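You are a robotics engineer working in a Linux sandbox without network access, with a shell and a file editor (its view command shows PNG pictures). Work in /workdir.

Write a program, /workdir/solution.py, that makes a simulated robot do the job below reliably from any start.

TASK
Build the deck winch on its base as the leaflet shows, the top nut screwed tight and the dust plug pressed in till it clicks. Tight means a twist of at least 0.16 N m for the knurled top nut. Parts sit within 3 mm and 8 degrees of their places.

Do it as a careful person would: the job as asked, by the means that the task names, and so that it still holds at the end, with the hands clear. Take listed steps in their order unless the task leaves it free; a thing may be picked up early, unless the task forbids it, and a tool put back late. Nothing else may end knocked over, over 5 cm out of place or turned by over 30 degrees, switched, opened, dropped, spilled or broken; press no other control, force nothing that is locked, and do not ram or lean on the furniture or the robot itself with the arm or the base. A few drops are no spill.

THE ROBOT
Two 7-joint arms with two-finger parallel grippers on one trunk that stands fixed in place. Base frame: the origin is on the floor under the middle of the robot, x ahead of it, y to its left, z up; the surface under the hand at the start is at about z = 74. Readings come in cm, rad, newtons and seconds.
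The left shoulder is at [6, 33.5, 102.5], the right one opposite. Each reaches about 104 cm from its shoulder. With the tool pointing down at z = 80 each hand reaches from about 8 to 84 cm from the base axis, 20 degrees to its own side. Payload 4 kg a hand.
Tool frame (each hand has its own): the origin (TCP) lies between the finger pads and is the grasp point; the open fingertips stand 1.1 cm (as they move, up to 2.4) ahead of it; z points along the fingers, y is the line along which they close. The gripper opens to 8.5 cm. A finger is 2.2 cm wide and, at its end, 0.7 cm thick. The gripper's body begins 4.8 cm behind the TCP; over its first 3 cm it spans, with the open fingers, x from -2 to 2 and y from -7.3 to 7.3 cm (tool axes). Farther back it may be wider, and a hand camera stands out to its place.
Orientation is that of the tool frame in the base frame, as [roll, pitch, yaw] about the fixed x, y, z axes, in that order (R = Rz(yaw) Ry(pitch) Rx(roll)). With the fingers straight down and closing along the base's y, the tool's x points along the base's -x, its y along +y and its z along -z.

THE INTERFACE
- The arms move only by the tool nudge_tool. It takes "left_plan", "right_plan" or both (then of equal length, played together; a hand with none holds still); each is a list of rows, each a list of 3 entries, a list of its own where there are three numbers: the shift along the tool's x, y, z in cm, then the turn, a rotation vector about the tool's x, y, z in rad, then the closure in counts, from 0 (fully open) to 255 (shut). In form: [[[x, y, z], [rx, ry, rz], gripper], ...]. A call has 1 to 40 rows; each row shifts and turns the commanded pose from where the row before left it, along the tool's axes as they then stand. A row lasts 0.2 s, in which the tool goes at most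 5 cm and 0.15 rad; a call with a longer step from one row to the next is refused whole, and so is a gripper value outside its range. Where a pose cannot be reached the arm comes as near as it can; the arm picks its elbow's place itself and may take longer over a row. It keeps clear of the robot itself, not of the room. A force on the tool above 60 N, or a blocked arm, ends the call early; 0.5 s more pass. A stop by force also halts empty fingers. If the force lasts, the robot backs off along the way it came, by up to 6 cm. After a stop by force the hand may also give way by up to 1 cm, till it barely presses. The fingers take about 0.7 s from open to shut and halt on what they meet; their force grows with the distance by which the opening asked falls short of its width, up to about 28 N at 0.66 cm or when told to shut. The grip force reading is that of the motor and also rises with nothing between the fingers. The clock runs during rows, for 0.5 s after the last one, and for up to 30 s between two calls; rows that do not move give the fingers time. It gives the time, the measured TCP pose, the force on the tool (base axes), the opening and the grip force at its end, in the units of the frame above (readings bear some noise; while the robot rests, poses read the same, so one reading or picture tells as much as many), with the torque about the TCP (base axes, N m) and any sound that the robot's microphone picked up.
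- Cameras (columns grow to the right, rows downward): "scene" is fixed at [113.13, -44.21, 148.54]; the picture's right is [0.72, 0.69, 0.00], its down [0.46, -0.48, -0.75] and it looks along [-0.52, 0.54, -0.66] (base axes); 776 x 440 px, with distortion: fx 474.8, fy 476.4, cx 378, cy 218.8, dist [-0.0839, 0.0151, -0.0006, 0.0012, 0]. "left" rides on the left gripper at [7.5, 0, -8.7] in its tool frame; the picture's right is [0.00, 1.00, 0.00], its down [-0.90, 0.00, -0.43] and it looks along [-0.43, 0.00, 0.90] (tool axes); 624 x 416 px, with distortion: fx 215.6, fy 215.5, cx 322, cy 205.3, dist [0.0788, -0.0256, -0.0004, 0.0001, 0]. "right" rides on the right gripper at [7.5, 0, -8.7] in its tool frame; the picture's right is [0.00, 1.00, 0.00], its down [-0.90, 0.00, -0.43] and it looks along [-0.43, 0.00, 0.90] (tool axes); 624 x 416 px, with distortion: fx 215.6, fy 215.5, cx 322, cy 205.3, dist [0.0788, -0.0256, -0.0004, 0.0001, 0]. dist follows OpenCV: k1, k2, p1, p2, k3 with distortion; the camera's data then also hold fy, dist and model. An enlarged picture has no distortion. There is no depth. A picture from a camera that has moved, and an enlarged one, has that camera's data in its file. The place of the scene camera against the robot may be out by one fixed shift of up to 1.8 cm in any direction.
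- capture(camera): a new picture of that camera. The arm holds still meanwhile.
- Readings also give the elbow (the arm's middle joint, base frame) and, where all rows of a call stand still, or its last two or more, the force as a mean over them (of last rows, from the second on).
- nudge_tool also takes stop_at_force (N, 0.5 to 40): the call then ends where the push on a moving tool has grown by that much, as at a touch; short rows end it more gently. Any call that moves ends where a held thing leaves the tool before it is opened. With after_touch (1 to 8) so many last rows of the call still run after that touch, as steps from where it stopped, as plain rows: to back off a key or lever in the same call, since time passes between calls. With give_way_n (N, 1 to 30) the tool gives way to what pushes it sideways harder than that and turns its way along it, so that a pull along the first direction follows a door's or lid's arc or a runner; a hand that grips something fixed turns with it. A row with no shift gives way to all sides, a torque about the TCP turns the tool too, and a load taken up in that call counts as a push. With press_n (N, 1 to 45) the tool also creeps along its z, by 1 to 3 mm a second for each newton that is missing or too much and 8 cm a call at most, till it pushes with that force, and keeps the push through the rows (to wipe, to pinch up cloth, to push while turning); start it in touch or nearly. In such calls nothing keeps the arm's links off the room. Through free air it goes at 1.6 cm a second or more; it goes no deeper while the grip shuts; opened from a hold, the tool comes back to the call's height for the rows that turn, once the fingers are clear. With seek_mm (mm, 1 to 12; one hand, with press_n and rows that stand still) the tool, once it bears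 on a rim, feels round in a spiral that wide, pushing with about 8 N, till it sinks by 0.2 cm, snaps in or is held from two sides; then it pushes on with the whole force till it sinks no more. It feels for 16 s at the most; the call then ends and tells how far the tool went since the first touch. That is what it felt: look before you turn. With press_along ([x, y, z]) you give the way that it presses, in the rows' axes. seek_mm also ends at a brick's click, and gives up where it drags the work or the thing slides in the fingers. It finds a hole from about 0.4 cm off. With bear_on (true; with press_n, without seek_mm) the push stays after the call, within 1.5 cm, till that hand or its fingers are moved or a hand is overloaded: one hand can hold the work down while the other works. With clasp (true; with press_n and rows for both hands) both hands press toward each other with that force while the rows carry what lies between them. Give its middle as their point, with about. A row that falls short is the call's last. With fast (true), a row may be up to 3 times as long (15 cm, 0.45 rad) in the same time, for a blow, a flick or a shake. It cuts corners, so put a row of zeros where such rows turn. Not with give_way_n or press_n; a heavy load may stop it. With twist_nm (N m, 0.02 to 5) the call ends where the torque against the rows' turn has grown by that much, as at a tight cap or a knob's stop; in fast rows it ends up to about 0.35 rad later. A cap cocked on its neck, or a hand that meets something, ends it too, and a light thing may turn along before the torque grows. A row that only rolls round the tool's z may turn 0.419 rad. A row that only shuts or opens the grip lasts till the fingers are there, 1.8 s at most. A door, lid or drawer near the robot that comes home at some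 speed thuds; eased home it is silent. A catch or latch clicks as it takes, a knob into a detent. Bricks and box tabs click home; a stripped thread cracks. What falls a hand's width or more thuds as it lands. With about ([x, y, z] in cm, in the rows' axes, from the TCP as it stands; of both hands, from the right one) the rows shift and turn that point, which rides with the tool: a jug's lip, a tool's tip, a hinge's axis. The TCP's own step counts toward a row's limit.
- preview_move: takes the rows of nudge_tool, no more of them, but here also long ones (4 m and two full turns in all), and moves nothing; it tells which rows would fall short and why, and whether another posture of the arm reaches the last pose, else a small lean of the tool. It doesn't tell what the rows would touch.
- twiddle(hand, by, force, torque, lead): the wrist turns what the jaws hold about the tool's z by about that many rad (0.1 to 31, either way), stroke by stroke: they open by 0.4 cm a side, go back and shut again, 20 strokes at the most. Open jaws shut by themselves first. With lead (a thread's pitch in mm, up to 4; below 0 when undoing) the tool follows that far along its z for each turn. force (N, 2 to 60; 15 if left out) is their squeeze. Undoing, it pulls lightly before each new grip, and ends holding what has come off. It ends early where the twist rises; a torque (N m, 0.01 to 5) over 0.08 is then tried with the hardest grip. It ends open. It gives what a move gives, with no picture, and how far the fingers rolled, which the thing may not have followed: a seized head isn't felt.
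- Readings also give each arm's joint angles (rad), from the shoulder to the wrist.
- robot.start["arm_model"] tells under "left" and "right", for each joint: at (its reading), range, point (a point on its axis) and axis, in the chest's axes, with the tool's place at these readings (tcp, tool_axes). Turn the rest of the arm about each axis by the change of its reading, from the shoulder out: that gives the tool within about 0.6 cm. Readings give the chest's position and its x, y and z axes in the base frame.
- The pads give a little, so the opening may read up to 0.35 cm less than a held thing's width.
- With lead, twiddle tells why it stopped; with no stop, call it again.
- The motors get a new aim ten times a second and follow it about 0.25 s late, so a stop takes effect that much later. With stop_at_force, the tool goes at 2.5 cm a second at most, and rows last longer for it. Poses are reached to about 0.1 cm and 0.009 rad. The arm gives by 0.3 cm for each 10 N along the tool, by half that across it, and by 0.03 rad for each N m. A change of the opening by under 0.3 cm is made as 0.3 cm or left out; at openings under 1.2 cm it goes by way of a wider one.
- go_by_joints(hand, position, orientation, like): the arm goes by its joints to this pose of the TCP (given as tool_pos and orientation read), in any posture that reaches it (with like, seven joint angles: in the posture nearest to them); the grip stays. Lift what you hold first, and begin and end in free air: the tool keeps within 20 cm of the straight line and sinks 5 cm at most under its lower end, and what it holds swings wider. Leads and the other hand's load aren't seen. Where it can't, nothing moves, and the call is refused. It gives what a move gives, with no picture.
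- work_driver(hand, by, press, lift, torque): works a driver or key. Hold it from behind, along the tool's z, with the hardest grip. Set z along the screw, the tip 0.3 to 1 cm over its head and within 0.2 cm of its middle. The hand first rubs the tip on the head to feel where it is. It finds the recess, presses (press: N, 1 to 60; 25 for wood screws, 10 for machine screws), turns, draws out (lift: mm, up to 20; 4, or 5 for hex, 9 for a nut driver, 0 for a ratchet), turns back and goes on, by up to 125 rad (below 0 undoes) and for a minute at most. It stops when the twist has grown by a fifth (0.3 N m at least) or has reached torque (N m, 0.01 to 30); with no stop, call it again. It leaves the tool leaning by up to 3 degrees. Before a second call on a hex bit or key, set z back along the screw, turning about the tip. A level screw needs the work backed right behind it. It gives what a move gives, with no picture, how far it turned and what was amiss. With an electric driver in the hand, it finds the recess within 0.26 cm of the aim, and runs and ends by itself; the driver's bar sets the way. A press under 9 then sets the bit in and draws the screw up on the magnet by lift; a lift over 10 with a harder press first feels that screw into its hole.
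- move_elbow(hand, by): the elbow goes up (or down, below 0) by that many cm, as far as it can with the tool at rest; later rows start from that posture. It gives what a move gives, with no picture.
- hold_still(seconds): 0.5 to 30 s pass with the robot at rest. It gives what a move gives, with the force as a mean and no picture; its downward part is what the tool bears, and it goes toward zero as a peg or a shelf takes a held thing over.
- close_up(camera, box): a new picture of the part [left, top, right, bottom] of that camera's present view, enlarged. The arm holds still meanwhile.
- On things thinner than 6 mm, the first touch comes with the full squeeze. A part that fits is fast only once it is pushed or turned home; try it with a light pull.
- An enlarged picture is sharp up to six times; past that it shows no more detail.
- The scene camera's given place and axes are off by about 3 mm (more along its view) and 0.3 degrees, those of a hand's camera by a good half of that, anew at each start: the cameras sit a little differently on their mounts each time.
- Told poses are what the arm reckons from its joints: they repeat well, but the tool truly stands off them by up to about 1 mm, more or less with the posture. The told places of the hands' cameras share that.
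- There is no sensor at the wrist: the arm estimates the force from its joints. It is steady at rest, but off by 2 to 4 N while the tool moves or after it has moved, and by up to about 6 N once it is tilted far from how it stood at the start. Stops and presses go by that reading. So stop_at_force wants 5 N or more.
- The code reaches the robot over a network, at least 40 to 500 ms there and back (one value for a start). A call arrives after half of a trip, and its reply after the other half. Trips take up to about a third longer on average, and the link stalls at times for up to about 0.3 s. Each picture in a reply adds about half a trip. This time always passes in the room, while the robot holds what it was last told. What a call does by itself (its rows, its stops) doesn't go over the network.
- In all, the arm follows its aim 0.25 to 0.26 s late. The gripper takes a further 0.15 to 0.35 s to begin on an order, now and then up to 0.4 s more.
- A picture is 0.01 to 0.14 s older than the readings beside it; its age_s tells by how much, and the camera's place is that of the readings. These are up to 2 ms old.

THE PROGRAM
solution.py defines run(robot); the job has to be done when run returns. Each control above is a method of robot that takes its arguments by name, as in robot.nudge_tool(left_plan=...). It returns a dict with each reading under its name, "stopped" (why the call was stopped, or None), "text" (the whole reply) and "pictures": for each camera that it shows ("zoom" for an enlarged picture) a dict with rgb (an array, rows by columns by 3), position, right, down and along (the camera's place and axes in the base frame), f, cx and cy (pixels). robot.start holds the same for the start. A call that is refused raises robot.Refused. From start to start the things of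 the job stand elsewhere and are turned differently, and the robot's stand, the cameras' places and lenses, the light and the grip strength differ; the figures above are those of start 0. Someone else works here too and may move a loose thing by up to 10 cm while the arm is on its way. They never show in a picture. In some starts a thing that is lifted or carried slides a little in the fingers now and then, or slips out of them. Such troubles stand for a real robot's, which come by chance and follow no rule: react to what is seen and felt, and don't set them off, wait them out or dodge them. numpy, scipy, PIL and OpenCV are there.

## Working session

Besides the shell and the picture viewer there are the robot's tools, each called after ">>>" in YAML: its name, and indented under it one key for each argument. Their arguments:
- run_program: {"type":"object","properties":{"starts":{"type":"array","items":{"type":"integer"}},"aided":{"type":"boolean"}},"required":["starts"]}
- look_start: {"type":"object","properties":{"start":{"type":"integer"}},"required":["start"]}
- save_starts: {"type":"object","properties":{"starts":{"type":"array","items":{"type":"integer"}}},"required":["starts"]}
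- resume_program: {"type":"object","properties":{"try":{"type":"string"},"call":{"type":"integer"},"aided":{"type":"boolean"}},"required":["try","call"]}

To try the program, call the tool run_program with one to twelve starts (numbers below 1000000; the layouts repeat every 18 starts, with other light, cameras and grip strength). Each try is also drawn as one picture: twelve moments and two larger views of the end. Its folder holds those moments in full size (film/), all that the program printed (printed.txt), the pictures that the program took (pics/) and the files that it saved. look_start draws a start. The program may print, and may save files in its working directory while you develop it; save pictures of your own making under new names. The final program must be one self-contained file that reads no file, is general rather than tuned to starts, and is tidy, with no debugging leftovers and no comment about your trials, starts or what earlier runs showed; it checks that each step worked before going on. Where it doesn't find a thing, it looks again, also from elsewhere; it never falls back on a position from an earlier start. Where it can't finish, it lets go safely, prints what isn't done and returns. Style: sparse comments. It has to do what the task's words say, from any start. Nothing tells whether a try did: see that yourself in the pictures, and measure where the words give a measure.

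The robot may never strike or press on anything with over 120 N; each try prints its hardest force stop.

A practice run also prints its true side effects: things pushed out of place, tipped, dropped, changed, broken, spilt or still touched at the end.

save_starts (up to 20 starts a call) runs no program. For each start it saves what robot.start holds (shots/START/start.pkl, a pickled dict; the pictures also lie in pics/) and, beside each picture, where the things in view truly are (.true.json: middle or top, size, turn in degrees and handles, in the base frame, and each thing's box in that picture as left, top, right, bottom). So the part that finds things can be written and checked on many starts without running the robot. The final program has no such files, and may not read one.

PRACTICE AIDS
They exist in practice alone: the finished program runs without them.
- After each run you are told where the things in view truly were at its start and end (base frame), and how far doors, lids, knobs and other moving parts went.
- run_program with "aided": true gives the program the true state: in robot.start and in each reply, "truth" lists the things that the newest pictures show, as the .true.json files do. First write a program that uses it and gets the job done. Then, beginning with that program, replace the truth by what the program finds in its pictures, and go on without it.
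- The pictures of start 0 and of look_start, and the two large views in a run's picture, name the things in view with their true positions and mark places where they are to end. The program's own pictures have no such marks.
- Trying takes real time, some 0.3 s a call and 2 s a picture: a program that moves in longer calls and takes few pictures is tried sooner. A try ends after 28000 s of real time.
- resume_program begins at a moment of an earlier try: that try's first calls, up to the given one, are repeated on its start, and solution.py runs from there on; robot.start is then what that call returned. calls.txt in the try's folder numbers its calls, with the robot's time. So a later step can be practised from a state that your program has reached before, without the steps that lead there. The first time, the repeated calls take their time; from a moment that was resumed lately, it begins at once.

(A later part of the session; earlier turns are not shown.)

```bash
cd /workdir && cat dev/p2_vision.py
```

```text
# ---------------------------------------------------------------- pictures

BINS = 12


class View:
    """A picture without distortion, with its camera's frame and the hand that it shows."""

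    def __init__(self, picture, camera, tool=None, width=OPEN):
        self.camera, self.tool, self.width = camera, tool, width
        self.K = np.array([[picture["f"], 0, picture["cx"]], [0, picture.get("fy", picture["f"]), picture["cy"]],
                           [0, 0, 1.0]])
        rgb = np.asarray(picture["rgb"], np.float32)[..., :3]
        self.valid = np.ones(rgb.shape[:2], np.float32)
        if picture.get("dist") is not None:
            dist = np.array(picture["dist"], float)
            rgb, self.valid = cv2.undistort(rgb, self.K, dist), cv2.undistort(self.valid, self.K, dist)
        self.valid = cv2.erode((self.valid > 0.99).astype(np.float32), np.ones((5, 5)), borderValue=0)
        self.rgb = cv2.GaussianBlur(rgb, (0, 0), 0.8)
        root = np.sqrt(self.rgb + 10)
        self.slopes = [cv2.Sobel(root, -1, *d, ksize=3, scale=1 / 8) for d in ((1, 0), (0, 1))]
        self.grain = float(np.median(np.linalg.norm(self.slopes[0], axis=2)[self.valid > 0]))
        self.masks = {}

    def pixels(self, points):
        q = (np.asarray(points) - self.camera.o) @ self.camera.R @ self.K.T
        return q[..., :2] / np.maximum(q[..., 2:], 0.5)

    def scale(self, point):
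        """Pixels to the cm at a point."""
        return self.K[0, 0] / max(float((point - self.camera.o) @ self.camera.R[:, 2]), 0.5)

    @staticmethod
    def read(image, uv):
        flat = np.clip(uv, -9, 9999).astype(np.float32).reshape(len(uv), -1, 2)
        return cv2.remap(image, flat, None, cv2.INTER_LINEAR).reshape(uv.shape[:-1] + image.shape[2:])

    def sees(self, points, margin=0.06):
        seen = self.read(self.valid, self.pixels(points)) > 0.99
        if self.tool is not None:
            local = self.tool.inverse()
            start, boxes = local(points)[:, None], hand_boxes(self.width)[:-2]
            ray = local(self.camera.o) - start + 1e-9
            a, b = (boxes[:, 0] - margin - start) / ray, (boxes[:, 1] + margin - start) / ray
            seen &= ~(np.maximum(np.minimum(a, b).max(2), 0) < np.minimum(np.maximum(a, b).min(2), 1)).any(1)
        return seen

    def blank(self, points):
        """Leaves out what lies behind a convex thing."""
        points = points[(points - self.camera.o) @ self.camera.R[:, 2] > 2]
        if len(points) > 2:
            cv2.fillConvexPoly(self.valid, cv2.convexHull(np.clip(self.pixels(points), -9e3, 9e3).astype(np.int32)), 0)
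            self.masks = {}

    def mask(self, name):
        """Where the picture has a kind of colour, judged against the green bench top."""
        if not self.masks:
            r, g, b = np.moveaxis(self.rgb + 6, 2, 0)
            green = (g > 1.13 * r) & (g > 0.93 * b) & (self.valid > 0)
            top = np.median(self.rgb[green] + 6, 0) if green.mean() > 0.02 else np.array([100, 138, 124])
            red, blue, light = np.log(r / g * top[1] / top[0]), np.log(b / g * top[1] / top[2]), g / top[1]
            bench = (red < 0.15) & (red > -0.25) & (abs(blue) < 0.16) & (light > 0.45) & (light < 1.6)
            free = self.valid.copy()
            for box in [] if self.tool is None else hand_boxes(self.width)[:-2] + [[-0.25], [0.25]]:
                corners = self.pixels(self.tool(list(itertools.product(*box.T))))
                cv2.fillConvexPoly(free, cv2.convexHull(np.clip(corners, -3e3, 3e3).astype(np.int32)), 0)
            kinds = {"bench": bench, "bare": ~bench & (blue > -0.08), "red": red > 0.95,
                     "black": (light < 0.62) & (blue > -0.07) & (red < 0.6) & ~bench,
                     "white": ~bench & (light > 0.9) & (blue > -0.02) & (red < 0.6),
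                     "brass": (red < 0.95) & ((blue < -0.3) | (blue < -0.12) & (g > 235))}
            self.masks = {kind: found & (free > 0) for kind, found in dict(kinds, free=True).items()}
        return self.masks[name].astype(np.float32)

    def mute(self, shape, frame):
        """Wipes out the edges that a known thing accounts for, and the colours along them."""
        points, tangents = shape.edges(frame.inverse()(self.camera.o))
        strokes = self.pixels(frame(points[:, None] + tangents[:, None] * [[-0.15], [0.15]]))
        known = np.zeros(self.valid.shape, np.uint8)
        cv2.polylines(known, np.round(np.clip(strokes, -9e3, 9e3)).astype(np.int32), False, 1, 5)
        self.mask("free")
        for image in self.slopes + list(self.masks.values()):
            image[known > 0] = 0

    def nearness(self, blur, colour):
        """Pictures one under the other: how near each pixel is to an edge, for several directions; then a colour."""
        gx, gy = self.slopes
        floor = 1000 * (0.03 + self.grain)
        edges = cv2.Canny(np.int16(1000 * gx), np.int16(1000 * gy), floor, 1.5 * floor, L2gradient=True) > 0
        angle = np.arctan2(2 * (gx * gy).sum(2), (gx * gx - gy * gy).sum(2)) / 2 + math.pi / 2
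        fields = []
        for direction in np.arange(BINS) * math.pi / BINS:
            along = edges & (np.cos(2 * (angle - direction)) > 0.8) & (self.valid > 0)
            near = np.exp(-0.5 * (cv2.distanceTransform(np.uint8(~along), cv2.DIST_L2, 3) / blur) ** 2)
            fields.append(near - 0.5 * cv2.GaussianBlur(near, (0, 0), 4 * blur))
        near = cv2.GaussianBlur(self.mask(colour), (0, 0), blur / 2)
        return np.concatenate(fields + [near - 0.7 * cv2.GaussianBlur(near, (0, 0), 5 * blur)])

    def profiles(self, points, tangents, reach):
        """Normals of the model's edges, and offsets and strengths of the picture's edges along them."""
        uv = self.pixels(points)
        along = self.pixels(points + 0.01 * tangents) - uv
        along /= np.linalg.norm(along, axis=1, keepdims=True) + 1e-12
        normal = along[:, ::-1] * [1, -1]
        offsets = np.arange(-reach - 1, reach + 2.0)
        at = uv[:, None] + normal[:, None] * offsets[:, None]
        gx, gy = (self.read(s, at) for s in self.slopes)
        across, askew = (np.linalg.norm(gx * d[:, None, :1] + gy * d[:, None, 1:], axis=2) for d in (normal, along))
        a, b, c = across[:, :-2], across[:, 1:-1], across[:, 2:]
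        clear = np.maximum(b - 1.5 * askew[:, 1:-1] - self.grain, 0)
        strength = (b > a) * (b >= c) * clear / (clear + 0.06) * (self.read(self.valid, at[:, 1:-1]) > 0.99)
        return normal, offsets[1:-1] + np.clip((a - c) / (2 * (a - 2 * b + c) - 1e-9), -0.5, 0.5), strength


def shifts(*directions):
    return [(np.array(d, float), ZERO) for d in directions]


FLAT = shifts(EX, EY)
SPIN = [(ZERO, EZ * 0.2)]


def turns(frame, pivot, *axes):
    return [(np.cross(0.2 * axis, frame.o - pivot), 0.2 * axis) for axis in axes]


def best_of(fits):
    return max(fits, key=lambda found: found[1])


def fit(views, shape, frame, moves, reach, stiffness=0.0, margin=0.06, rough=0.0):
    """Moves a shape till its edges lie on the pictures' edges; gives its frame and the share of edges met.

    moves are (shift, turn) pairs; the first two are searched within reach, the rest refined from `rough` off.
    """
    support, total = 0.0, np.zeros(len(moves))
    for coarse in (True, False):
        rows = []
        for view in views:
            points, tangents = shape.edges(frame.inverse()(view.camera.o))
            points, tangents = frame(points), tangents @ frame.R.T
            seen = view.sees(points, margin) if len(points) else np.zeros(0, bool)
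            if seen.sum() < max(12, 0.2 * len(seen)):
                continue
            points, tangents, scale = points[seen], tangents[seen], view.scale(frame.o)
            blur = max(1.2, scale * reach / 14, scale * rough) if coarse else 1.5
            span = int(min(scale * reach * 1.5, 150) + 3 * blur) if coarse else 6
            normal, offset, strength = view.profiles(points, tangents, span)
            gains = [((view.pixels(points + 0.01 * (v + np.cross(w, points - frame.o))) - view.pixels(points))
                      * normal).sum(1) / 0.01 for v, w in moves]
            rows.append((np.stack(gains, 1), offset, strength, blur, span))
        if not rows:
            return frame, 0.0
        step = np.zeros(len(moves))
        if coarse:
            ticks = np.linspace(-reach, reach, 29)
            grid = np.array(list(itertools.product(ticks, ticks)))
            score = -1e-3 * (grid ** 2).sum(1)
            for gain, _, strength, blur, span in rows:
                gaps = np.arange(2 * span + 1)
                bell = np.exp(-0.5 * ((gaps[:, None] - gaps) / blur) ** 2).astype(np.float32)
                spread = np.minimum(strength @ bell, 1)
                index = np.clip(np.round(gain[:, :2] @ grid.T).astype(int) + span, 0, 2 * span)
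                score = score + np.take_along_axis(spread, index, 1).sum(0)
            step[:2] = grid[score.argmax()]
        for share in (1, 1, 0.7, 0.7, 0.4, 0.4, 0.2, 0, 0):
            lhs, rhs, met = np.diag(stiffness + np.full(len(moves), 1.0)), -stiffness * (total + step), []
            for gain, offset, strength, blur, _ in rows:
                miss = offset - (gain @ step)[:, None]
                weight = strength * np.exp(-0.5 * (miss / (1 + share * (1.3 * blur - 1))) ** 2)
                pick = np.arange(len(gain)), weight.argmax(1)
                lhs += (gain.T * weight[pick]) @ gain
                rhs = rhs + (gain.T * weight[pick]) @ miss[pick]
                met.append(weight[pick])
            step += np.linalg.solve(lhs, rhs)
        total += step
        support = float(np.concatenate(met).mean())
        frame = frame.moved(step @ np.array([m[0] for m in moves]), step @ np.array([m[1] for m in moves]))
    return frame, support
```

```bash
cd /workdir && cat dev/p3_survey.py
```

```text
# ---------------------------------------------------------------- finding things

CELL = 0.2
SHOULDER, REACH = (6, 33.5), 90


class Raster:
    """A level grid over the bench; rows run along x, columns along y."""

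    def __init__(self, low, high):
        self.low = np.array(low, float)
        self.shape = tuple(int(n) for n in np.ceil((np.array(high) - self.low) / CELL))
        self.xy = self.low + CELL * np.moveaxis(np.indices(self.shape), 0, 2)

    def index(self, points):
        i, j = (np.clip((points[..., k] - self.low[k]) / CELL + 0.5, 0, self.shape[k] - 1).astype(int) for k in (0, 1))
        return i * self.shape[1] + j

    def warp(self, view, image, z):
        axes = np.stack([EY * CELL, EX * CELL, np.r_[self.low, z] - view.camera.o], 1)
        return cv2.warpPerspective(image, view.K @ view.camera.R.T @ axes, self.shape[::-1],
                                   flags=cv2.INTER_LINEAR | cv2.WARP_INVERSE_MAP)

    def share(self, views, colour, z):
        """For each cell at height z, how much of what sees it sees that colour; -1 where nothing does."""
        hits, looks = np.zeros((2,) + self.shape, np.float32)
        for view in views:
            along = view.camera.R[:, 2]
            depth = self.xy @ along[:2] + z * along[2] - view.camera.o @ along
            weight = ((depth > 3) * np.minimum(view.K[0, 0] / np.maximum(depth, 3), 20) ** 2).astype(np.float32)
            hits += weight * self.warp(view, view.mask(colour), z)
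            looks += weight * self.warp(view, view.mask("free"), z)
        return np.where(looks > 4, hits / np.maximum(looks, 4), -1)

    def peaks(self, score, floor, apart):
        score = score.copy()
        while score.max() > floor:
            i, j = np.unravel_index(score.argmax(), score.shape)
            yield self.xy[i, j], float(score[i, j])
            cv2.circle(score, (int(j), int(i)), int(apart / CELL), floor, -1)


def disc(radius):
    return cv2.getStructuringElement(cv2.MORPH_ELLIPSE, (2 * round(radius / CELL) + 1,) * 2)


def ring_mean(share, inner, outer):
    """The mean of a share over a ring about each cell, and how much of that ring was seen."""
    n = int(outer / CELL) + 1
    r = np.hypot(*np.mgrid[-n:n + 1, -n:n + 1]) * CELL
    kernel = (np.clip((outer - r) / CELL + 0.5, 0, 1) * np.clip((r - inner) / CELL + 0.5 + (inner == 0), 0, 1))
    kernel = (kernel / kernel.sum()).astype(np.float32)
    total, seen = (cv2.filter2D(m.astype(np.float32), -1, kernel, borderType=cv2.BORDER_CONSTANT)
                   for m in (np.maximum(share, 0), share >= 0))
    return total / np.maximum(seen, 0.4)


def sharpest(views, point, n):
    seeing = [v for v in views if v.sees(np.array([point]))[0]]
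    return sorted(seeing, key=lambda v: -v.scale(point))[:n]


def find_leaflet(views, raster, level):
    """Its foot is a straight white edge on the bench, with bare bench before it and at both its ends."""
    white, bench = (cv2.resize(np.maximum(raster.share(views, c, level + 0.3), 0), None, fx=0.25, fy=0.25,
                               interpolation=cv2.INTER_AREA) for c in ("white", "bench"))
    i, j = np.mgrid[-32:33, -32:33] * 4 * CELL
    best = 0.0, None
    for yaw in np.arange(0, 360, 3) * DEG:
        x, y = i * math.cos(yaw) + j * math.sin(yaw), abs(j * math.cos(yaw) - i * math.sin(yaw))
        inside, front = (x < 0) & (x > -2.4) & (y < SHEET_HALF), (x > 0) & (x < 2.4) & (y < SHEET_HALF)
        ends = (abs(x) < 2) & (y > SHEET_HALF) & (y < SHEET_HALF + 2.5)
        score = sum(cv2.filter2D(m, -1, (w * k / k.sum()).astype(np.float32), borderType=cv2.BORDER_CONSTANT)
                    for m, k, w in ((white, inside, 0.6), (bench, front, 0.3), (bench, ends, 0.1)))
        if score.max() > best[0]:
            cell = np.array(np.unravel_index(score.argmax(), score.shape))
            best = float(score.max()), Frame(np.r_[raster.low + (4 * cell + 1.5) * CELL, level], rot(EZ * yaw))
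    if best[0] < 0.65:
        return None
    wide = [v for v in views if v.K[0, 0] < 300]
    return fit(wide, SHEET, best[1], FLAT + [(ZERO, EZ * 0.05)], 1.5)[0]


def find_base(views, raster, level):
    share = raster.share(views, "brass", level + DISC)
    score = ring_mean(share, 0, 5.3) - ring_mean(share, 5.8, 8)
    for xy, _ in raster.peaks(score, 0.4, 6):
        near = sharpest(views, np.r_[xy, level + DISC], 6)
        frame, _ = best_of(fit(near[:2], BASE, Frame(np.r_[xy, level], rot(EZ * yaw)), FLAT + SPIN, 0.8)
                           for yaw in np.arange(0, 180, 6) * DEG)
        frame, support = fit(near, BASE, frame, FLAT + SPIN + shifts(EZ), 0.3)
        if support > 0.3:
            return frame
    return None


def standing_parts(views, raster, part, level, allowed):
    """Places where the pictures look like that part standing at a level, as (support, thing)."""
    z, inner, outer = part.spot
    share = raster.share(views, part.colour, level + z)
    edge = part.radius if part is DRUM else max(r for r, h in part.outline if h > z - 0.3)
    score = ring_mean(share, inner, outer) - ring_mean(share, edge + 0.25, edge + 0.9)
    found = []
    for xy, _ in itertools.islice(raster.peaks(score * allowed, 0.4, part.radius + 0.4), 20):
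        near = sharpest(views, np.r_[xy, level + z], 4)
        frame = fit(near, part, Frame(np.r_[xy, level]), FLAT, 0.5 + 0.1 * part.radius)[0]
        support = sum(fit([view], part, frame, FLAT, 0.3)[1] for view in near) / max(len(near), 2)
        found.append((support, Thing(part, frame)))
    return found


def other_things(views, raster, level, known):
    """Heights of all else: the most that fits the silhouettes, and flat tops for the small blocks."""
    solid, heights = ~known, np.zeros(raster.shape, np.float32)
    steps = (0.1, 0.5, 1, 1.5, 2, 3, 4, 6, 8)
    for low, high in zip(steps, steps[1:]):
        solid = solid & (raster.share(views, "bench", level + low) < 0.12)
        heights[solid] = high
    n, labels, stats, _ = cv2.connectedComponentsWithStats((heights > 0).astype(np.uint8))
    area = stats[:, cv2.CC_STAT_AREA] * CELL ** 2
    heights[area[labels] < 0.3] = 0
    for i in np.flatnonzero((area > 10) & (area < 80)):
        middle, size, turn = cv2.minAreaRect(cv2.findNonZero((labels == i).astype(np.uint8)))
        if stats[i, cv2.CC_STAT_AREA] < 0.8 * size[0] * size[1]:
            continue
        corners = cv2.boxPoints(((0, 0), np.add(size, 1), turn))[:, ::-1] * CELL
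        top = Wires([line(np.r_[a, 0], np.r_[b, 0], 20) for a, b in zip(corners, np.roll(corners, 1, 0))])
        foot = np.r_[raster.low + CELL * np.array(middle[::-1]), level]
        near, tops = sharpest(views, foot, 6), np.arange(0.8, 4.1, 0.2)
        support = [fit(near, top, Frame(foot + EZ * z), FLAT, 0.1)[1] for z in tops]
        if max(support) > 0.4:
            outline = np.round(cv2.boxPoints((middle, size, turn))).astype(np.int32)
            cv2.fillConvexPoly(heights, outline, tops[np.argmax(support)] + 0.15)
    return heights


class Thing:
    """A part in a place; it is `sure` once it has been made out from several sides."""

    def __init__(self, part, frame, sure=False):
        self.part, self.frame, self.sure = part, frame, sure

    def middle(self):
        return self.frame([0, 0, self.part.height / 2])

    def points(self):
        return self.frame(self.part.cloud)


def some(points, n):
    return points[np.linspace(0, len(points) - 1, n).astype(int)]


def lowest(points, cell):
    """The lowest of the points in each upright column of a width."""
    order = np.argsort(points[:, 2])
    return points[order[np.unique((np.round(points[:, :2] / cell) * cell)[order], axis=0, return_index=True)[1]]]


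def rough_places(views, raster, grounds, part, point, allowed):
    """Tries a part in every attitude, let down on the ground about a point; gives the best matches first."""
    blur, centre, found = max(0.12, 0.08 * part.size), EZ * part.height / 2, []
    every = (slice(None, None, int(blur / CELL) + 1),) * 2
    cells, face = raster.xy[every][allowed[every]], some(part.cloud, 25) - centre
    fields = [view.nearness(blur * view.scale(point), part.colour) for view in views]
    for lean in np.arange(0, 91 if part.two_way else 181, 15) * DEG:
        for heading in np.linspace(0, 2 * math.pi, max(1, round(24 * math.sin(lean))), endpoint=False):
            R = leaning(heading, lean)
            skin = lowest((part.cloud - centre) @ R.T, 3 * blur)
            under = raster.index(cells[:, None] + skin[:, :2])
            middles = np.concatenate([np.c_[cells, (ground.take(under) - skin[:, 2]).max(1)] for ground in grounds])
            middles = np.unique(middles.round(1), axis=0)
            score = np.zeros(len(middles))
            for view, field in zip(views, fields):
                points, tangents = (some(a, 50) for a in part.edges((view.camera.o - point) @ R + centre))
                points, tangents = (points - centre) @ R.T, tangents @ R.T
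                du, dv = (view.pixels(point + points + 0.01 * tangents) - view.pixels(point + points)).T
                layer = np.float32(np.r_[np.round(np.arctan2(dv, du) * BINS / math.pi) % BINS, [BINS] * len(face)])
                points, rows = np.r_[points, face @ R.T], view.valid.shape[0]
                u, v, w = (np.float32((middles - view.camera.o) @ axis)[:, None] + np.float32(points @ axis)
                           for axis in view.K @ view.camera.R.T)
                score += cv2.remap(field, u / w, np.clip(v / w, 0, rows - 1) + rows * layer, cv2.INTER_NEAREST).mean(1)
            for _ in range(3):
                best = middles[score.argmax()]
                found.append((score.max(), Thing(part, Frame(best - R @ centre, R), True)))
                score[np.linalg.norm(middles - best, axis=1) < 1] = -9
    kept = []
    for _, thing in sorted(found, key=lambda pair: -pair[0]):
        if len(kept) < 20 and all(norm(thing.middle() - t.middle()) > 4 * blur
                                  or abs(thing.frame.R[:, 2] @ t.frame.R[:, 2]) < 0.92 for t in kept):
            kept.append(thing)
    return kept


def refine(views, thing, others, ground, raster):
    """Fits a thing's place and tilt and lets it down; gives the share of its edges that is met."""
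    for rough in (0.12, 0.06):
        frame = thing.frame
        moves = FLAT + shifts(EZ) + turns(frame, thing.middle(), *frame.R.T[:2])
        thing.frame, support = fit(views, Group(frame, [thing], others), frame, moves, 0.2, 20.0, rough=rough)
    gap = (thing.points()[:, 2] - ground.take(raster.index(thing.points()))).min()
    thing.frame = thing.frame.moved(-EZ * gap * (abs(gap) < 0.35))
    return support


def at_rest(views, thing, others, grounds, raster):
    """A thing fitted anew in the attitudes near its own in which it rests on level ground, as (support, thing)."""
    part, (x, y, z) = thing.part, thing.frame.R[:, 2]
    for lean in (0, *part.lying, math.pi):
        R = leaning(math.atan2(y, x), lean)
        laid = Thing(part, Frame(thing.middle() - R[:, 2] * part.height / 2, R), True)
        points = laid.points()
        low = points[points[:, 2] < points[:, 2].min() + 0.05]
        rise = min((np.median(ground.take(raster.index(low))) - low[:, 2].min() for ground in grounds), key=abs)
        if R[:, 2] @ [x, y, z] > 0.82 and abs(rise) < 0.9:
            frame = laid.frame = laid.frame.moved(EZ * rise)
            moves = FLAT + turns(frame, laid.middle(), EZ)
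            laid.frame, support = fit(views, Group(frame, [laid], others), frame, moves, 0.3, 20.0, rough=0.06)
            yield support, laid


def toothed(view, gear):
    """How plainly a picture shows a gear's 14 teeth, from 0 to 1."""
    angles = np.arange(112) * math.pi / 56
    face = GEAR.height * (gear.frame.inverse()(view.camera.o)[2] > 0)
    points = gear.frame(np.c_[1.28 * np.cos(angles), 1.28 * np.sin(angles), face + 0 * angles])
    light = np.log(view.read(view.rgb, view.pixels(points)).sum(1) + 30) * view.sees(points)
    return abs(np.mean(np.tanh(8 * (light - np.roll(light, 4))) * np.exp(14j * angles))) * math.pi / 2


def contrast(views, thing, others):
    """How much more of a thing's colour there is within its outline than about it; teeth count the same."""
    points, inside, outside = some(thing.points(), 300), [np.zeros(20)], [np.zeros(20)]
    for view in views:
        seen, colour, uv = view.sees(points), view.mask(thing.part.colour), view.pixels(points)
        for other in others:
            local = other.frame.inverse()
            seen &= ~other.part.hides(local(points), local(view.camera.o))
        about = cv2.fillConvexPoly(np.ones(colour.shape, np.uint8), cv2.convexHull(np.int32(np.clip(uv, -9e3, 9e3))), 0)
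        away = cv2.distanceTransform(about, cv2.DIST_L2, 3) / view.scale(thing.middle())
        inside.append(view.read(colour, uv)[seen])
        outside.append(colour[(away > 0.15) & (away < 0.5) & (view.mask("free") > 0)])
    teeth = [toothed(view, thing) - 0.2 for view in views if thing.part is GEAR]
    return max([np.concatenate(inside).mean() - np.concatenate(outside).mean()] + teeth)


class Bench:
    """What stands where. `others` are the heights of all that has no model, `fixed` the same as first seen."""

    def __init__(self):
        self.raster = Raster((20, -66), (106, 66))
        self.level = 74.0
        self.base = self.leaflet = self.others = self.fixed = self.top = None
        self.loose, self.doubtful, self.fitted, self.misses = [], [], [], []

    def within(self, frame):
        return np.moveaxis((self.raster.xy - frame.o[:2]) @ frame.R[:2, :2], 2, 0)

    def built(self):
        return [Thing(BASE, self.base)] + self.fitted

    def missed(self, thing):
        """The hand's poses in the failed attempts on a thing."""
        return [pose for old, pose in self.misses if old.part is thing.part and norm(old.middle() - thing.middle()) < 1]

    def read(self, views):
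        raster = self.raster
        self.leaflet = find_leaflet(views, raster, self.level) or self.leaflet
        self.base = self.base or find_base(views, raster, self.level)
        if self.base is None or self.leaflet is None:
            raise Trouble("the base or the leaflet is not to be seen")
        for view in views:
            view.blank(self.leaflet(SHEET_BULK))
        floor = np.maximum(raster.share(views, "bench", self.level + 0.1), 0)
        x, y = self.within(self.leaflet)
        sheet = (x < 1.5) & (x > -SHEET_DEPTH) & (abs(y) < SHEET_HALF + 2)
        labels = cv2.connectedComponents(np.pad(np.uint8((floor < 0.3) & ~sheet), 1, constant_values=1))[1]
        self.top = cv2.dilate(np.uint8(labels == labels[0, 0]), disc(2.5))[1:-1, 1:-1] == 0
        self.top &= ((x > 0) | ~sheet) & (np.linalg.norm(abs(raster.xy) - SHOULDER, axis=2) < REACH)
        plate = abs(self.within(self.base)).max(0)
        self.loose, self.doubtful = [], []
        for part, count in COUNTS.items():
            count -= sum(thing.part is part for thing in self.fitted)
            allowed = self.top & (plate > 7) & (ring_mean(floor, part.radius + 0.3, part.radius + 1.5) > 0.3)
            levels = [] if not count else [0, STAND] if part is WASHER else [0]
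            found = [(support - 0.15 * len(self.missed(thing)), thing) for z in levels
                     for support, thing in standing_parts(views, raster, part, self.level + z, allowed)]
            for support, thing in sorted(found, key=lambda pair: -pair[0]):
                if count and all(norm((thing.frame.o - t.frame.o)[:2]) > max(part.radius, t.part.radius) + 0.2
                                 for t in self.loose):
                    (self.loose if support > 0.39 else self.doubtful).append(thing)
                    count -= support > 0.39
        known = (plate < 7.4) | sheet
        for thing in self.loose:
            if thing.frame.o[2] < self.level + STAND / 2:
                known |= np.hypot(*self.within(thing.frame)) < thing.part.radius + 0.35
        self.others = other_things(views, raster, self.level, known)
        if self.fixed is None:
            self.fixed = self.others.copy()

    def blobs(self, where):
        """The middles of the patches on the bench that might be a part."""
        _, _, stats, middles = cv2.connectedComponentsWithStats(np.uint8(where & self.top))
        return [np.r_[self.raster.low + CELL * middle[::-1], self.level + 1]
                for area, middle in zip(stats[:, cv2.CC_STAT_AREA] * CELL ** 2, middles) if 0.3 < area < 130]

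    def hiding_places(self, seat, near):
        """Where to look for a part that went astray near a point, the likeliest first."""
        def ordered(points):
            return sorted(points, key=lambda point: norm((point - near)[:2]))

        new = self.blobs(self.others > cv2.dilate(self.fixed, disc(0.6)) * 1.5)
        corners = [self.base([6 * x, 6 * y, PLATE]) for x, y in SIGNS]
        around = [np.r_[near[:2], self.level + 1] + rot(EZ * yaw) @ EX * 10 for yaw in YAWS[::4]]
        doubtful = [thing.middle() for thing in self.doubtful if thing.part is seat.part]
        return (ordered(new + [self.base(EZ * DISC)])[:5] + [seat.middle()] + doubtful[:3]
                + ordered(corners + self.blobs(self.others > 0))[:12] + ordered(around))

    def identify(self, views, seat, point):
        """The best match for a part in close pictures of a point, be it on its seat, as (likeness, thing)."""
        part, raster, built = seat.part, self.raster, self.built()
        for view in views:
            view.mute(Group(self.base, built + self.loose), self.base)
        grounds = [self.heights(self.fixed), self.heights(0 * self.fixed)]
        allowed = self.top & (np.hypot(*self.within(Frame(point))) < 9)
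        things = rough_places(views, raster, grounds, part, point, allowed) if allowed.sum() > 100 else []
        things += [Thing(part, seat.frame, True)] * (norm(seat.middle() - point) < 9)
        fits = []
        for thing in things:
            fits.append((refine(views, thing, built, grounds[1], raster), thing, 0.7))
            fits += [(*found, 1.0) for found in at_rest(views, thing, built, grounds, raster)]
        known = self.loose + [thing for thing in self.fitted if thing.part is part]
        perch, found = (self.fixed > 0.3) | (grounds[1] > self.level + COLLAR + 0.2), [(0.0, None)]
        for support, thing, chance in fits:
            if all(norm(thing.middle() - other.middle()) > 0.5 for other in known):
                likeness = support * contrast(views, thing, built)
                if seat.holds(thing):
                    likeness = max(likeness + 0.05, support - 0.14)
                else:
                    likeness *= chance * (1 - 0.4 * perch.take(raster.index(thing.points())).mean())
                found.append((likeness * 0.7 ** len(self.missed(thing)), thing))
        return max(found, key=lambda pair: pair[0])

    def adopt(self, thing):
        """Takes a thing among the loose ones, and its shape out of the heights."""
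        points, cover = thing.points(), np.zeros(self.raster.shape, np.uint8)
        cover.flat[self.raster.index(points)] = 1
        close, near = (cv2.dilate(cover, disc(gap)) > 0 for gap in (0.4, 1.2))
        self.fixed[close] = np.minimum(self.fixed[close], max(points[:, 2].min() - self.level, 0))
        self.others[near] = self.fixed[near]
        self.loose.append(thing)

    def heights(self, others, without=None, post=True):
        heights = others + np.float32(self.level)
        heights[abs(self.within(self.base)).max(0) < 7.05] = self.level + PLATE
        x, y = self.within(self.leaflet)
        roof = np.minimum((0.3 - x) / SHEET_RUN, (x + SHEET_DEPTH + 1) / (SHEET_DEPTH - SHEET_RUN))
        np.maximum(heights, self.level + np.minimum(roof, 1) * SHEET_TOP * (abs(y) < SHEET_HALF + 0.3), out=heights)
        points = np.concatenate([self.base(BASE.cloud[post | (BASE.cloud[:, 2] <= COLLAR)])]
                                + [thing.points() for thing in self.loose + self.fitted if thing is not without])
        np.maximum.at(heights.reshape(-1), self.raster.index(points), points[:, 2])
        return heights

    def room(self, without=None, post=True):
        return Room(self, self.heights(self.others, without, post))


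class Room:
    """The heights on the bench, widened by each of several gaps."""
    GAPS = (0.2, 0.4, 0.8, 1.4)

    def __init__(self, bench, heights):
        self.raster, self.level, self.leaflet = bench.raster, bench.level, bench.leaflet
        self.heights = np.stack([cv2.dilate(heights, disc(gap)).reshape(-1) for gap in self.GAPS])

    def clearance(self, points):
        """For each gap, how far sets of points stand over all that is near them."""
        return (points[..., 2].astype(np.float32) - self.heights.take(self.raster.index(points), 1)).min(-1)

    def off_leaflet(self, points):
        x, y, z = self.leaflet.inverse()(points).T
        back = SHEET_DEPTH - SHEET_RUN
        faces = [(x * SHEET_TOP + z * SHEET_RUN) / math.hypot(SHEET_TOP, SHEET_RUN), z - SHEET_TOP,
                 (z * back - (x + SHEET_DEPTH) * SHEET_TOP) / math.hypot(SHEET_TOP, back)]
        return np.hypot(np.maximum(np.max(faces, 0), 0), np.maximum(abs(y) - SHEET_HALF, 0)).min()
```

```bash
cd /workdir && cat dev/h_drop.py dev/hooks.py dev/build.py tmp/t72.py tmp/t84.py
```

```text
# practice only: opens the fingers part way through a carry, once per step; a step that fails is skipped
RNG, DROPPED = [None], set()
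@hook(Job, "insert")
def _(inner, s, carry):
    if RNG[0] is None: RNG[0] = np.random.default_rng(int(s.bench.base.o[0] * 1e6) % 100000)
    rng, arm = RNG[0], carry.arm
    first = s.done not in DROPPED; DROPPED.add(s.done)
    if not first or rng.random() > DROP_SHARE.get(s.done, 0): return inner(s, carry)
    seat = carry.seat; hover = seat.frame.o + EZ * (seat.entry + 0.9)
    way = arm.way(s.bench.room(), bulk(arm.width(), arm.grip), arm.grip.pose(hover + (hover - s.bench.base.o) * [1, 1, 0], carry.put[3]), True)
    if not way: return inner(s, carry)
    way = way[0]; k = int(len(way) * rng.random() ** 0.8) + 1
    arm.move(way[0], 2.5); arm.move(way[:k], 2.5)
    tip = rng.uniform(-0.3, 0.3); off = np.array([0, 0, 1.5 * abs(tip), 0, tip])
    rest = way[k - 1:k + 3] + off
    if arm.chain.span(rest).max() > STRETCH: rest = rest - off
    arm.move(rest[0])
    note("DROP", seat.part.name, "from", arm.foot() - s.bench.base.o, "tip", tip / DEG)
    grip, arm.grip = arm.grip, None; arm.open_to(grip.opening); arm.move(rest, 2.5, settle=True)
    raise Trouble("induced drop", where=arm.pose()[:3])
@hook(Job, "persist")
def _(inner, s, action, *a):
    try: return inner(s, action, *a)
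    except GiveUp:
        note("SKIPPED", STEPS[s.done].part.name); print("SKIPPED", STEPS[s.done].part.name)
        s.withdraw()
        if action == s.fit_part:
            step = a[0]
            s.bench.fitted.append(Seat(step.part, Frame(s.bench.base([0, step.y, step.home])), step.entry - step.home))
PATIENCE, DROP_SHARE = 8, {0: 1, 1: 0.6, 2: .2, 3: .2, 4: .4, 5: .2, 6: .2, 7: .2, 8: 0.7, 9: .2, 10: .2, 11: 0.7}


import pickle, traceback, gzip
np.set_printoptions(precision=2, suppress=True, linewidth=200)
LOG, SNAPS, JOB = [], [], []
NOTES = open("notes.txt", "w")
def note(*a):
    print(f"[{len(LOG)}]", *[f"{x:.2f}" if isinstance(x, (float, np.floating)) else x for x in a], file=NOTES, flush=True)
class Logger:
    def __init__(s, robot): s.robot, s.start, s.Refused = robot, robot.start, robot.Refused
    def __getattr__(s, name):
        def call(**k):
            r = getattr(s.robot, name)(**k)
            LOG.append((name, k, {a: b for a, b in r.items() if a != "pictures"}, {c: {a: b for a, b in p.items() if a != "rgb"} for c, p in r.get("pictures", {}).items()}))
            odd = [a for a in r if "reach" in a or a == "heard"]
            if odd or (r.get("stopped") and "stop_at_force" not in k): note("  *", name, r.get("stopped"), {a: r[a] for a in odd})
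            return r
        return call
def snap(label, **more):
    job = JOB[0]; b = job.bench
    fr = lambda f: None if f is None else (f.o.copy(), f.R.copy())
    th = lambda ts: [(t.part.name, fr(t.frame)) for t in ts]
    h = lambda m: None if m is None else m.astype(np.float16)
    SNAPS.append(dict(more, call=len(LOG), label=label, done=job.done, level=b.level, base=fr(b.base), leaflet=fr(b.leaflet),
                      others=h(b.others), fixed=h(b.fixed), top=b.top, loose=th(b.loose), fitted=th(b.fitted),
                      arms=[dict(mount=fr(a.mount), calibration=a.calibration, closure=a.closure, parked=a.parked, turned=a.turned, mid_yaw=a.mid_yaw, joints=a.joints(),
                                 grip=a.grip and (a.grip.part.name, a.grip.tilt, a.grip.offset)) for a in job.arms]))
def hook(cls, name):
    def deco(outer):
        inner = getattr(cls, name)
        setattr(cls, name, lambda s, *a, **k: outer(inner, s, *a, **k))
    return deco
TRUE = {'gear pin': PIN, 'winch gear': GEAR, 'thrust washer': WASHER, 'roller bearing': BEARING, 'bearing spacer': SPACER, 'drive shaft': SHAFT, 'winch drum': DRUM, 'knurled top nut': NUT, 'dust plug': PLUG}
def true_of(part, n=1):
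    seen = {tuple(t['centre']): t['tilt'] for l in [l for l in LOG if l[3]][-n:] for t in l[2].get('truth', []) if TRUE.get(t['name']) is part}
    return list(seen.items())
@hook(Job, "__init__")
def _(inner, s, robot): JOB.append(s); inner(s, robot)
@hook(Job, "pick_for")
def _(inner, s, seat): snap("pick_for", seat=(seat.part.name, seat.frame.o, seat.entry)); return inner(s, seat)
@hook(Arm, "look")
def _(inner, s, *a):
    v = inner(s, *a); v.call = len(LOG); return v
@hook(Bench, "identify")
def _(inner, s, views, seat, point):
    snap("identify", views=[v.call for v in views], seat=(seat.part.name, seat.frame.o, seat.entry), point=point)
    like, t = inner(s, views, seat, point)
    note("identify", seat.part.name, "at", point.round(0), "->", like, t and t.middle(), t and round(math.acos(np.clip(t.frame.R[2, 2], -1, 1)) / DEG), "true", true_of(seat.part, 3))
    return like, t
_run = run
def run(robot):
    try: _run(Logger(robot))
    except Exception: traceback.print_exc(file=__import__("sys").stdout); traceback.print_exc(file=NOTES)
    finally:
        pickle.dump(LOG, open("log.pkl", "wb"))
        note("clock", [l[2]["clock"] for l in LOG if "clock" in l[2]][-1:])
        st = {k: v for k, v in robot.start.items() if k != "pictures"}
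        st["pictures"] = {c: {a: b for a, b in p.items() if a != "rgb"} for c, p in robot.start.get("pictures", {}).items()}
        pickle.dump((st, SNAPS), gzip.open("snaps.pkl.gz", "wb"))
import glob, sys, re
src = "".join(open(f).read() for f in sorted(glob.glob('/workdir/dev/p[0-9]_*.py')))
if 'final' in sys.argv: src = "".join(l for l in src.splitlines(True) if not l.lstrip().startswith('note('))
else: src += open('/workdir/dev/hooks.py').read() + "".join(open(f).read() for f in sys.argv[1:])
compile(src, 'solution.py', 'exec'); open('/workdir/solution.py', 'w').write(src); print(len(src.splitlines()), 'lines')
exec(open('/workdir/tmp/dry.py').read().split("if __name__")[0])
cv2.setNumThreads(1)
def note(*a):
    if a[0]=='take':
        g=a[7]; 
        if a[5]>9 or a[-1]!='direct': print('   ',a[1],a[2],'cost %.1f'%a[5],g.round(2),round(a[8]),a[10].round(),a[-1])
    elif a[0] in('BACK OFF','TROUBLE'): print('   ',*a)
for s in eval(sys.argv[1]): dry(s); sys.stdout.flush()
"""identify + plan on recorded identify calls: run:call"""
exec(open('/workdir/tmp/t52.py').read().split("if __name__")[0])
I=pickle.load(open('tmp/idents2.pkl','rb'))
def desc(c,seat): return None if c is None else f"{c.arm.name[0]} c{c.cost:.1f} w{c.grip.width} off {c.grip.offset.round(2)} tilt {c.grip.tilt/DEG:.0f} pick {c.pick[:3].round(2)} {(c.pick[3:]/DEG).round()} {'direct' if c.seat is seat else 'PINCH' if c.seat is None else 'relay %s %d put %s'%(c.seat.frame.o.round(),tilt_of(c.seat),(c.put[3:]/DEG).round())}"
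def prep(a):
    run,call=a.split(':'); run='026_start'+run if '_' not in run else run; R=Run(run)
    o=[o for o in I if o['run']==run and o['call']==int(call)][0]; sn=R.snaps[o['k']]; b=R.bench(sn); seat=seat_of(sn)
    like,t=b.identify([R.view(c) for c in sn['views']],seat,sn['point']); b.adopt(t)
    print(a,round(like,2),t.middle().round(2),tilt_of(t),[(x['centre'],x['tilt']) for x in o['true']]); return R,sn,b,seat,t
if __name__=='__main__':
  for a in sys.argv[1:]:
    R,sn,b,seat,t=prep(a)
    if seat.holds(t): print('   holds'); continue
    arms=arms_at(R,sn); t0=time.time(); c=first_carry(arms,b,[t],seat); t1=time.time(); c=c or any_pinch(arms,b,t)
    print('   ',desc(c,seat),round(t1-t0),round(time.time()-t1),flush=True)
```

```bash
cd /workdir && time python3 tmp/t72.py "range(0,18,3)" 2>&1 | tail -40
```

```text
layout 0 calls 243 clock 444 cpu 7.8
   elbow right 28 1
layout 3 calls 250 clock 468 cpu 7.6
   elbow right 21 1
    gear left cost 0.9 [0.   0.   2.64] 0 [60.  0.] 
layout 6 calls 267 clock 497 cpu 8.9
   elbow right 20 1
layout 9 calls 246 clock 445 cpu 6.5
   elbow right 31 1
layout 12 calls 246 clock 452 cpu 6.2
   elbow left 22 1
   elbow right 23 1
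layout 15 calls 242 clock 424 cpu 6.5
real	0m44.287s
user	0m42.572s
sys	0m1.342s
```

```bash
cd /workdir && python3 dev/build.py final && cp solution.py bak/final_r027.py && cp -r dev bak/dev_r027 && grep -n "note(" solution.py | head; awk 'length>120' solution.py | wc -l
```

```text
1762 lines
6
```

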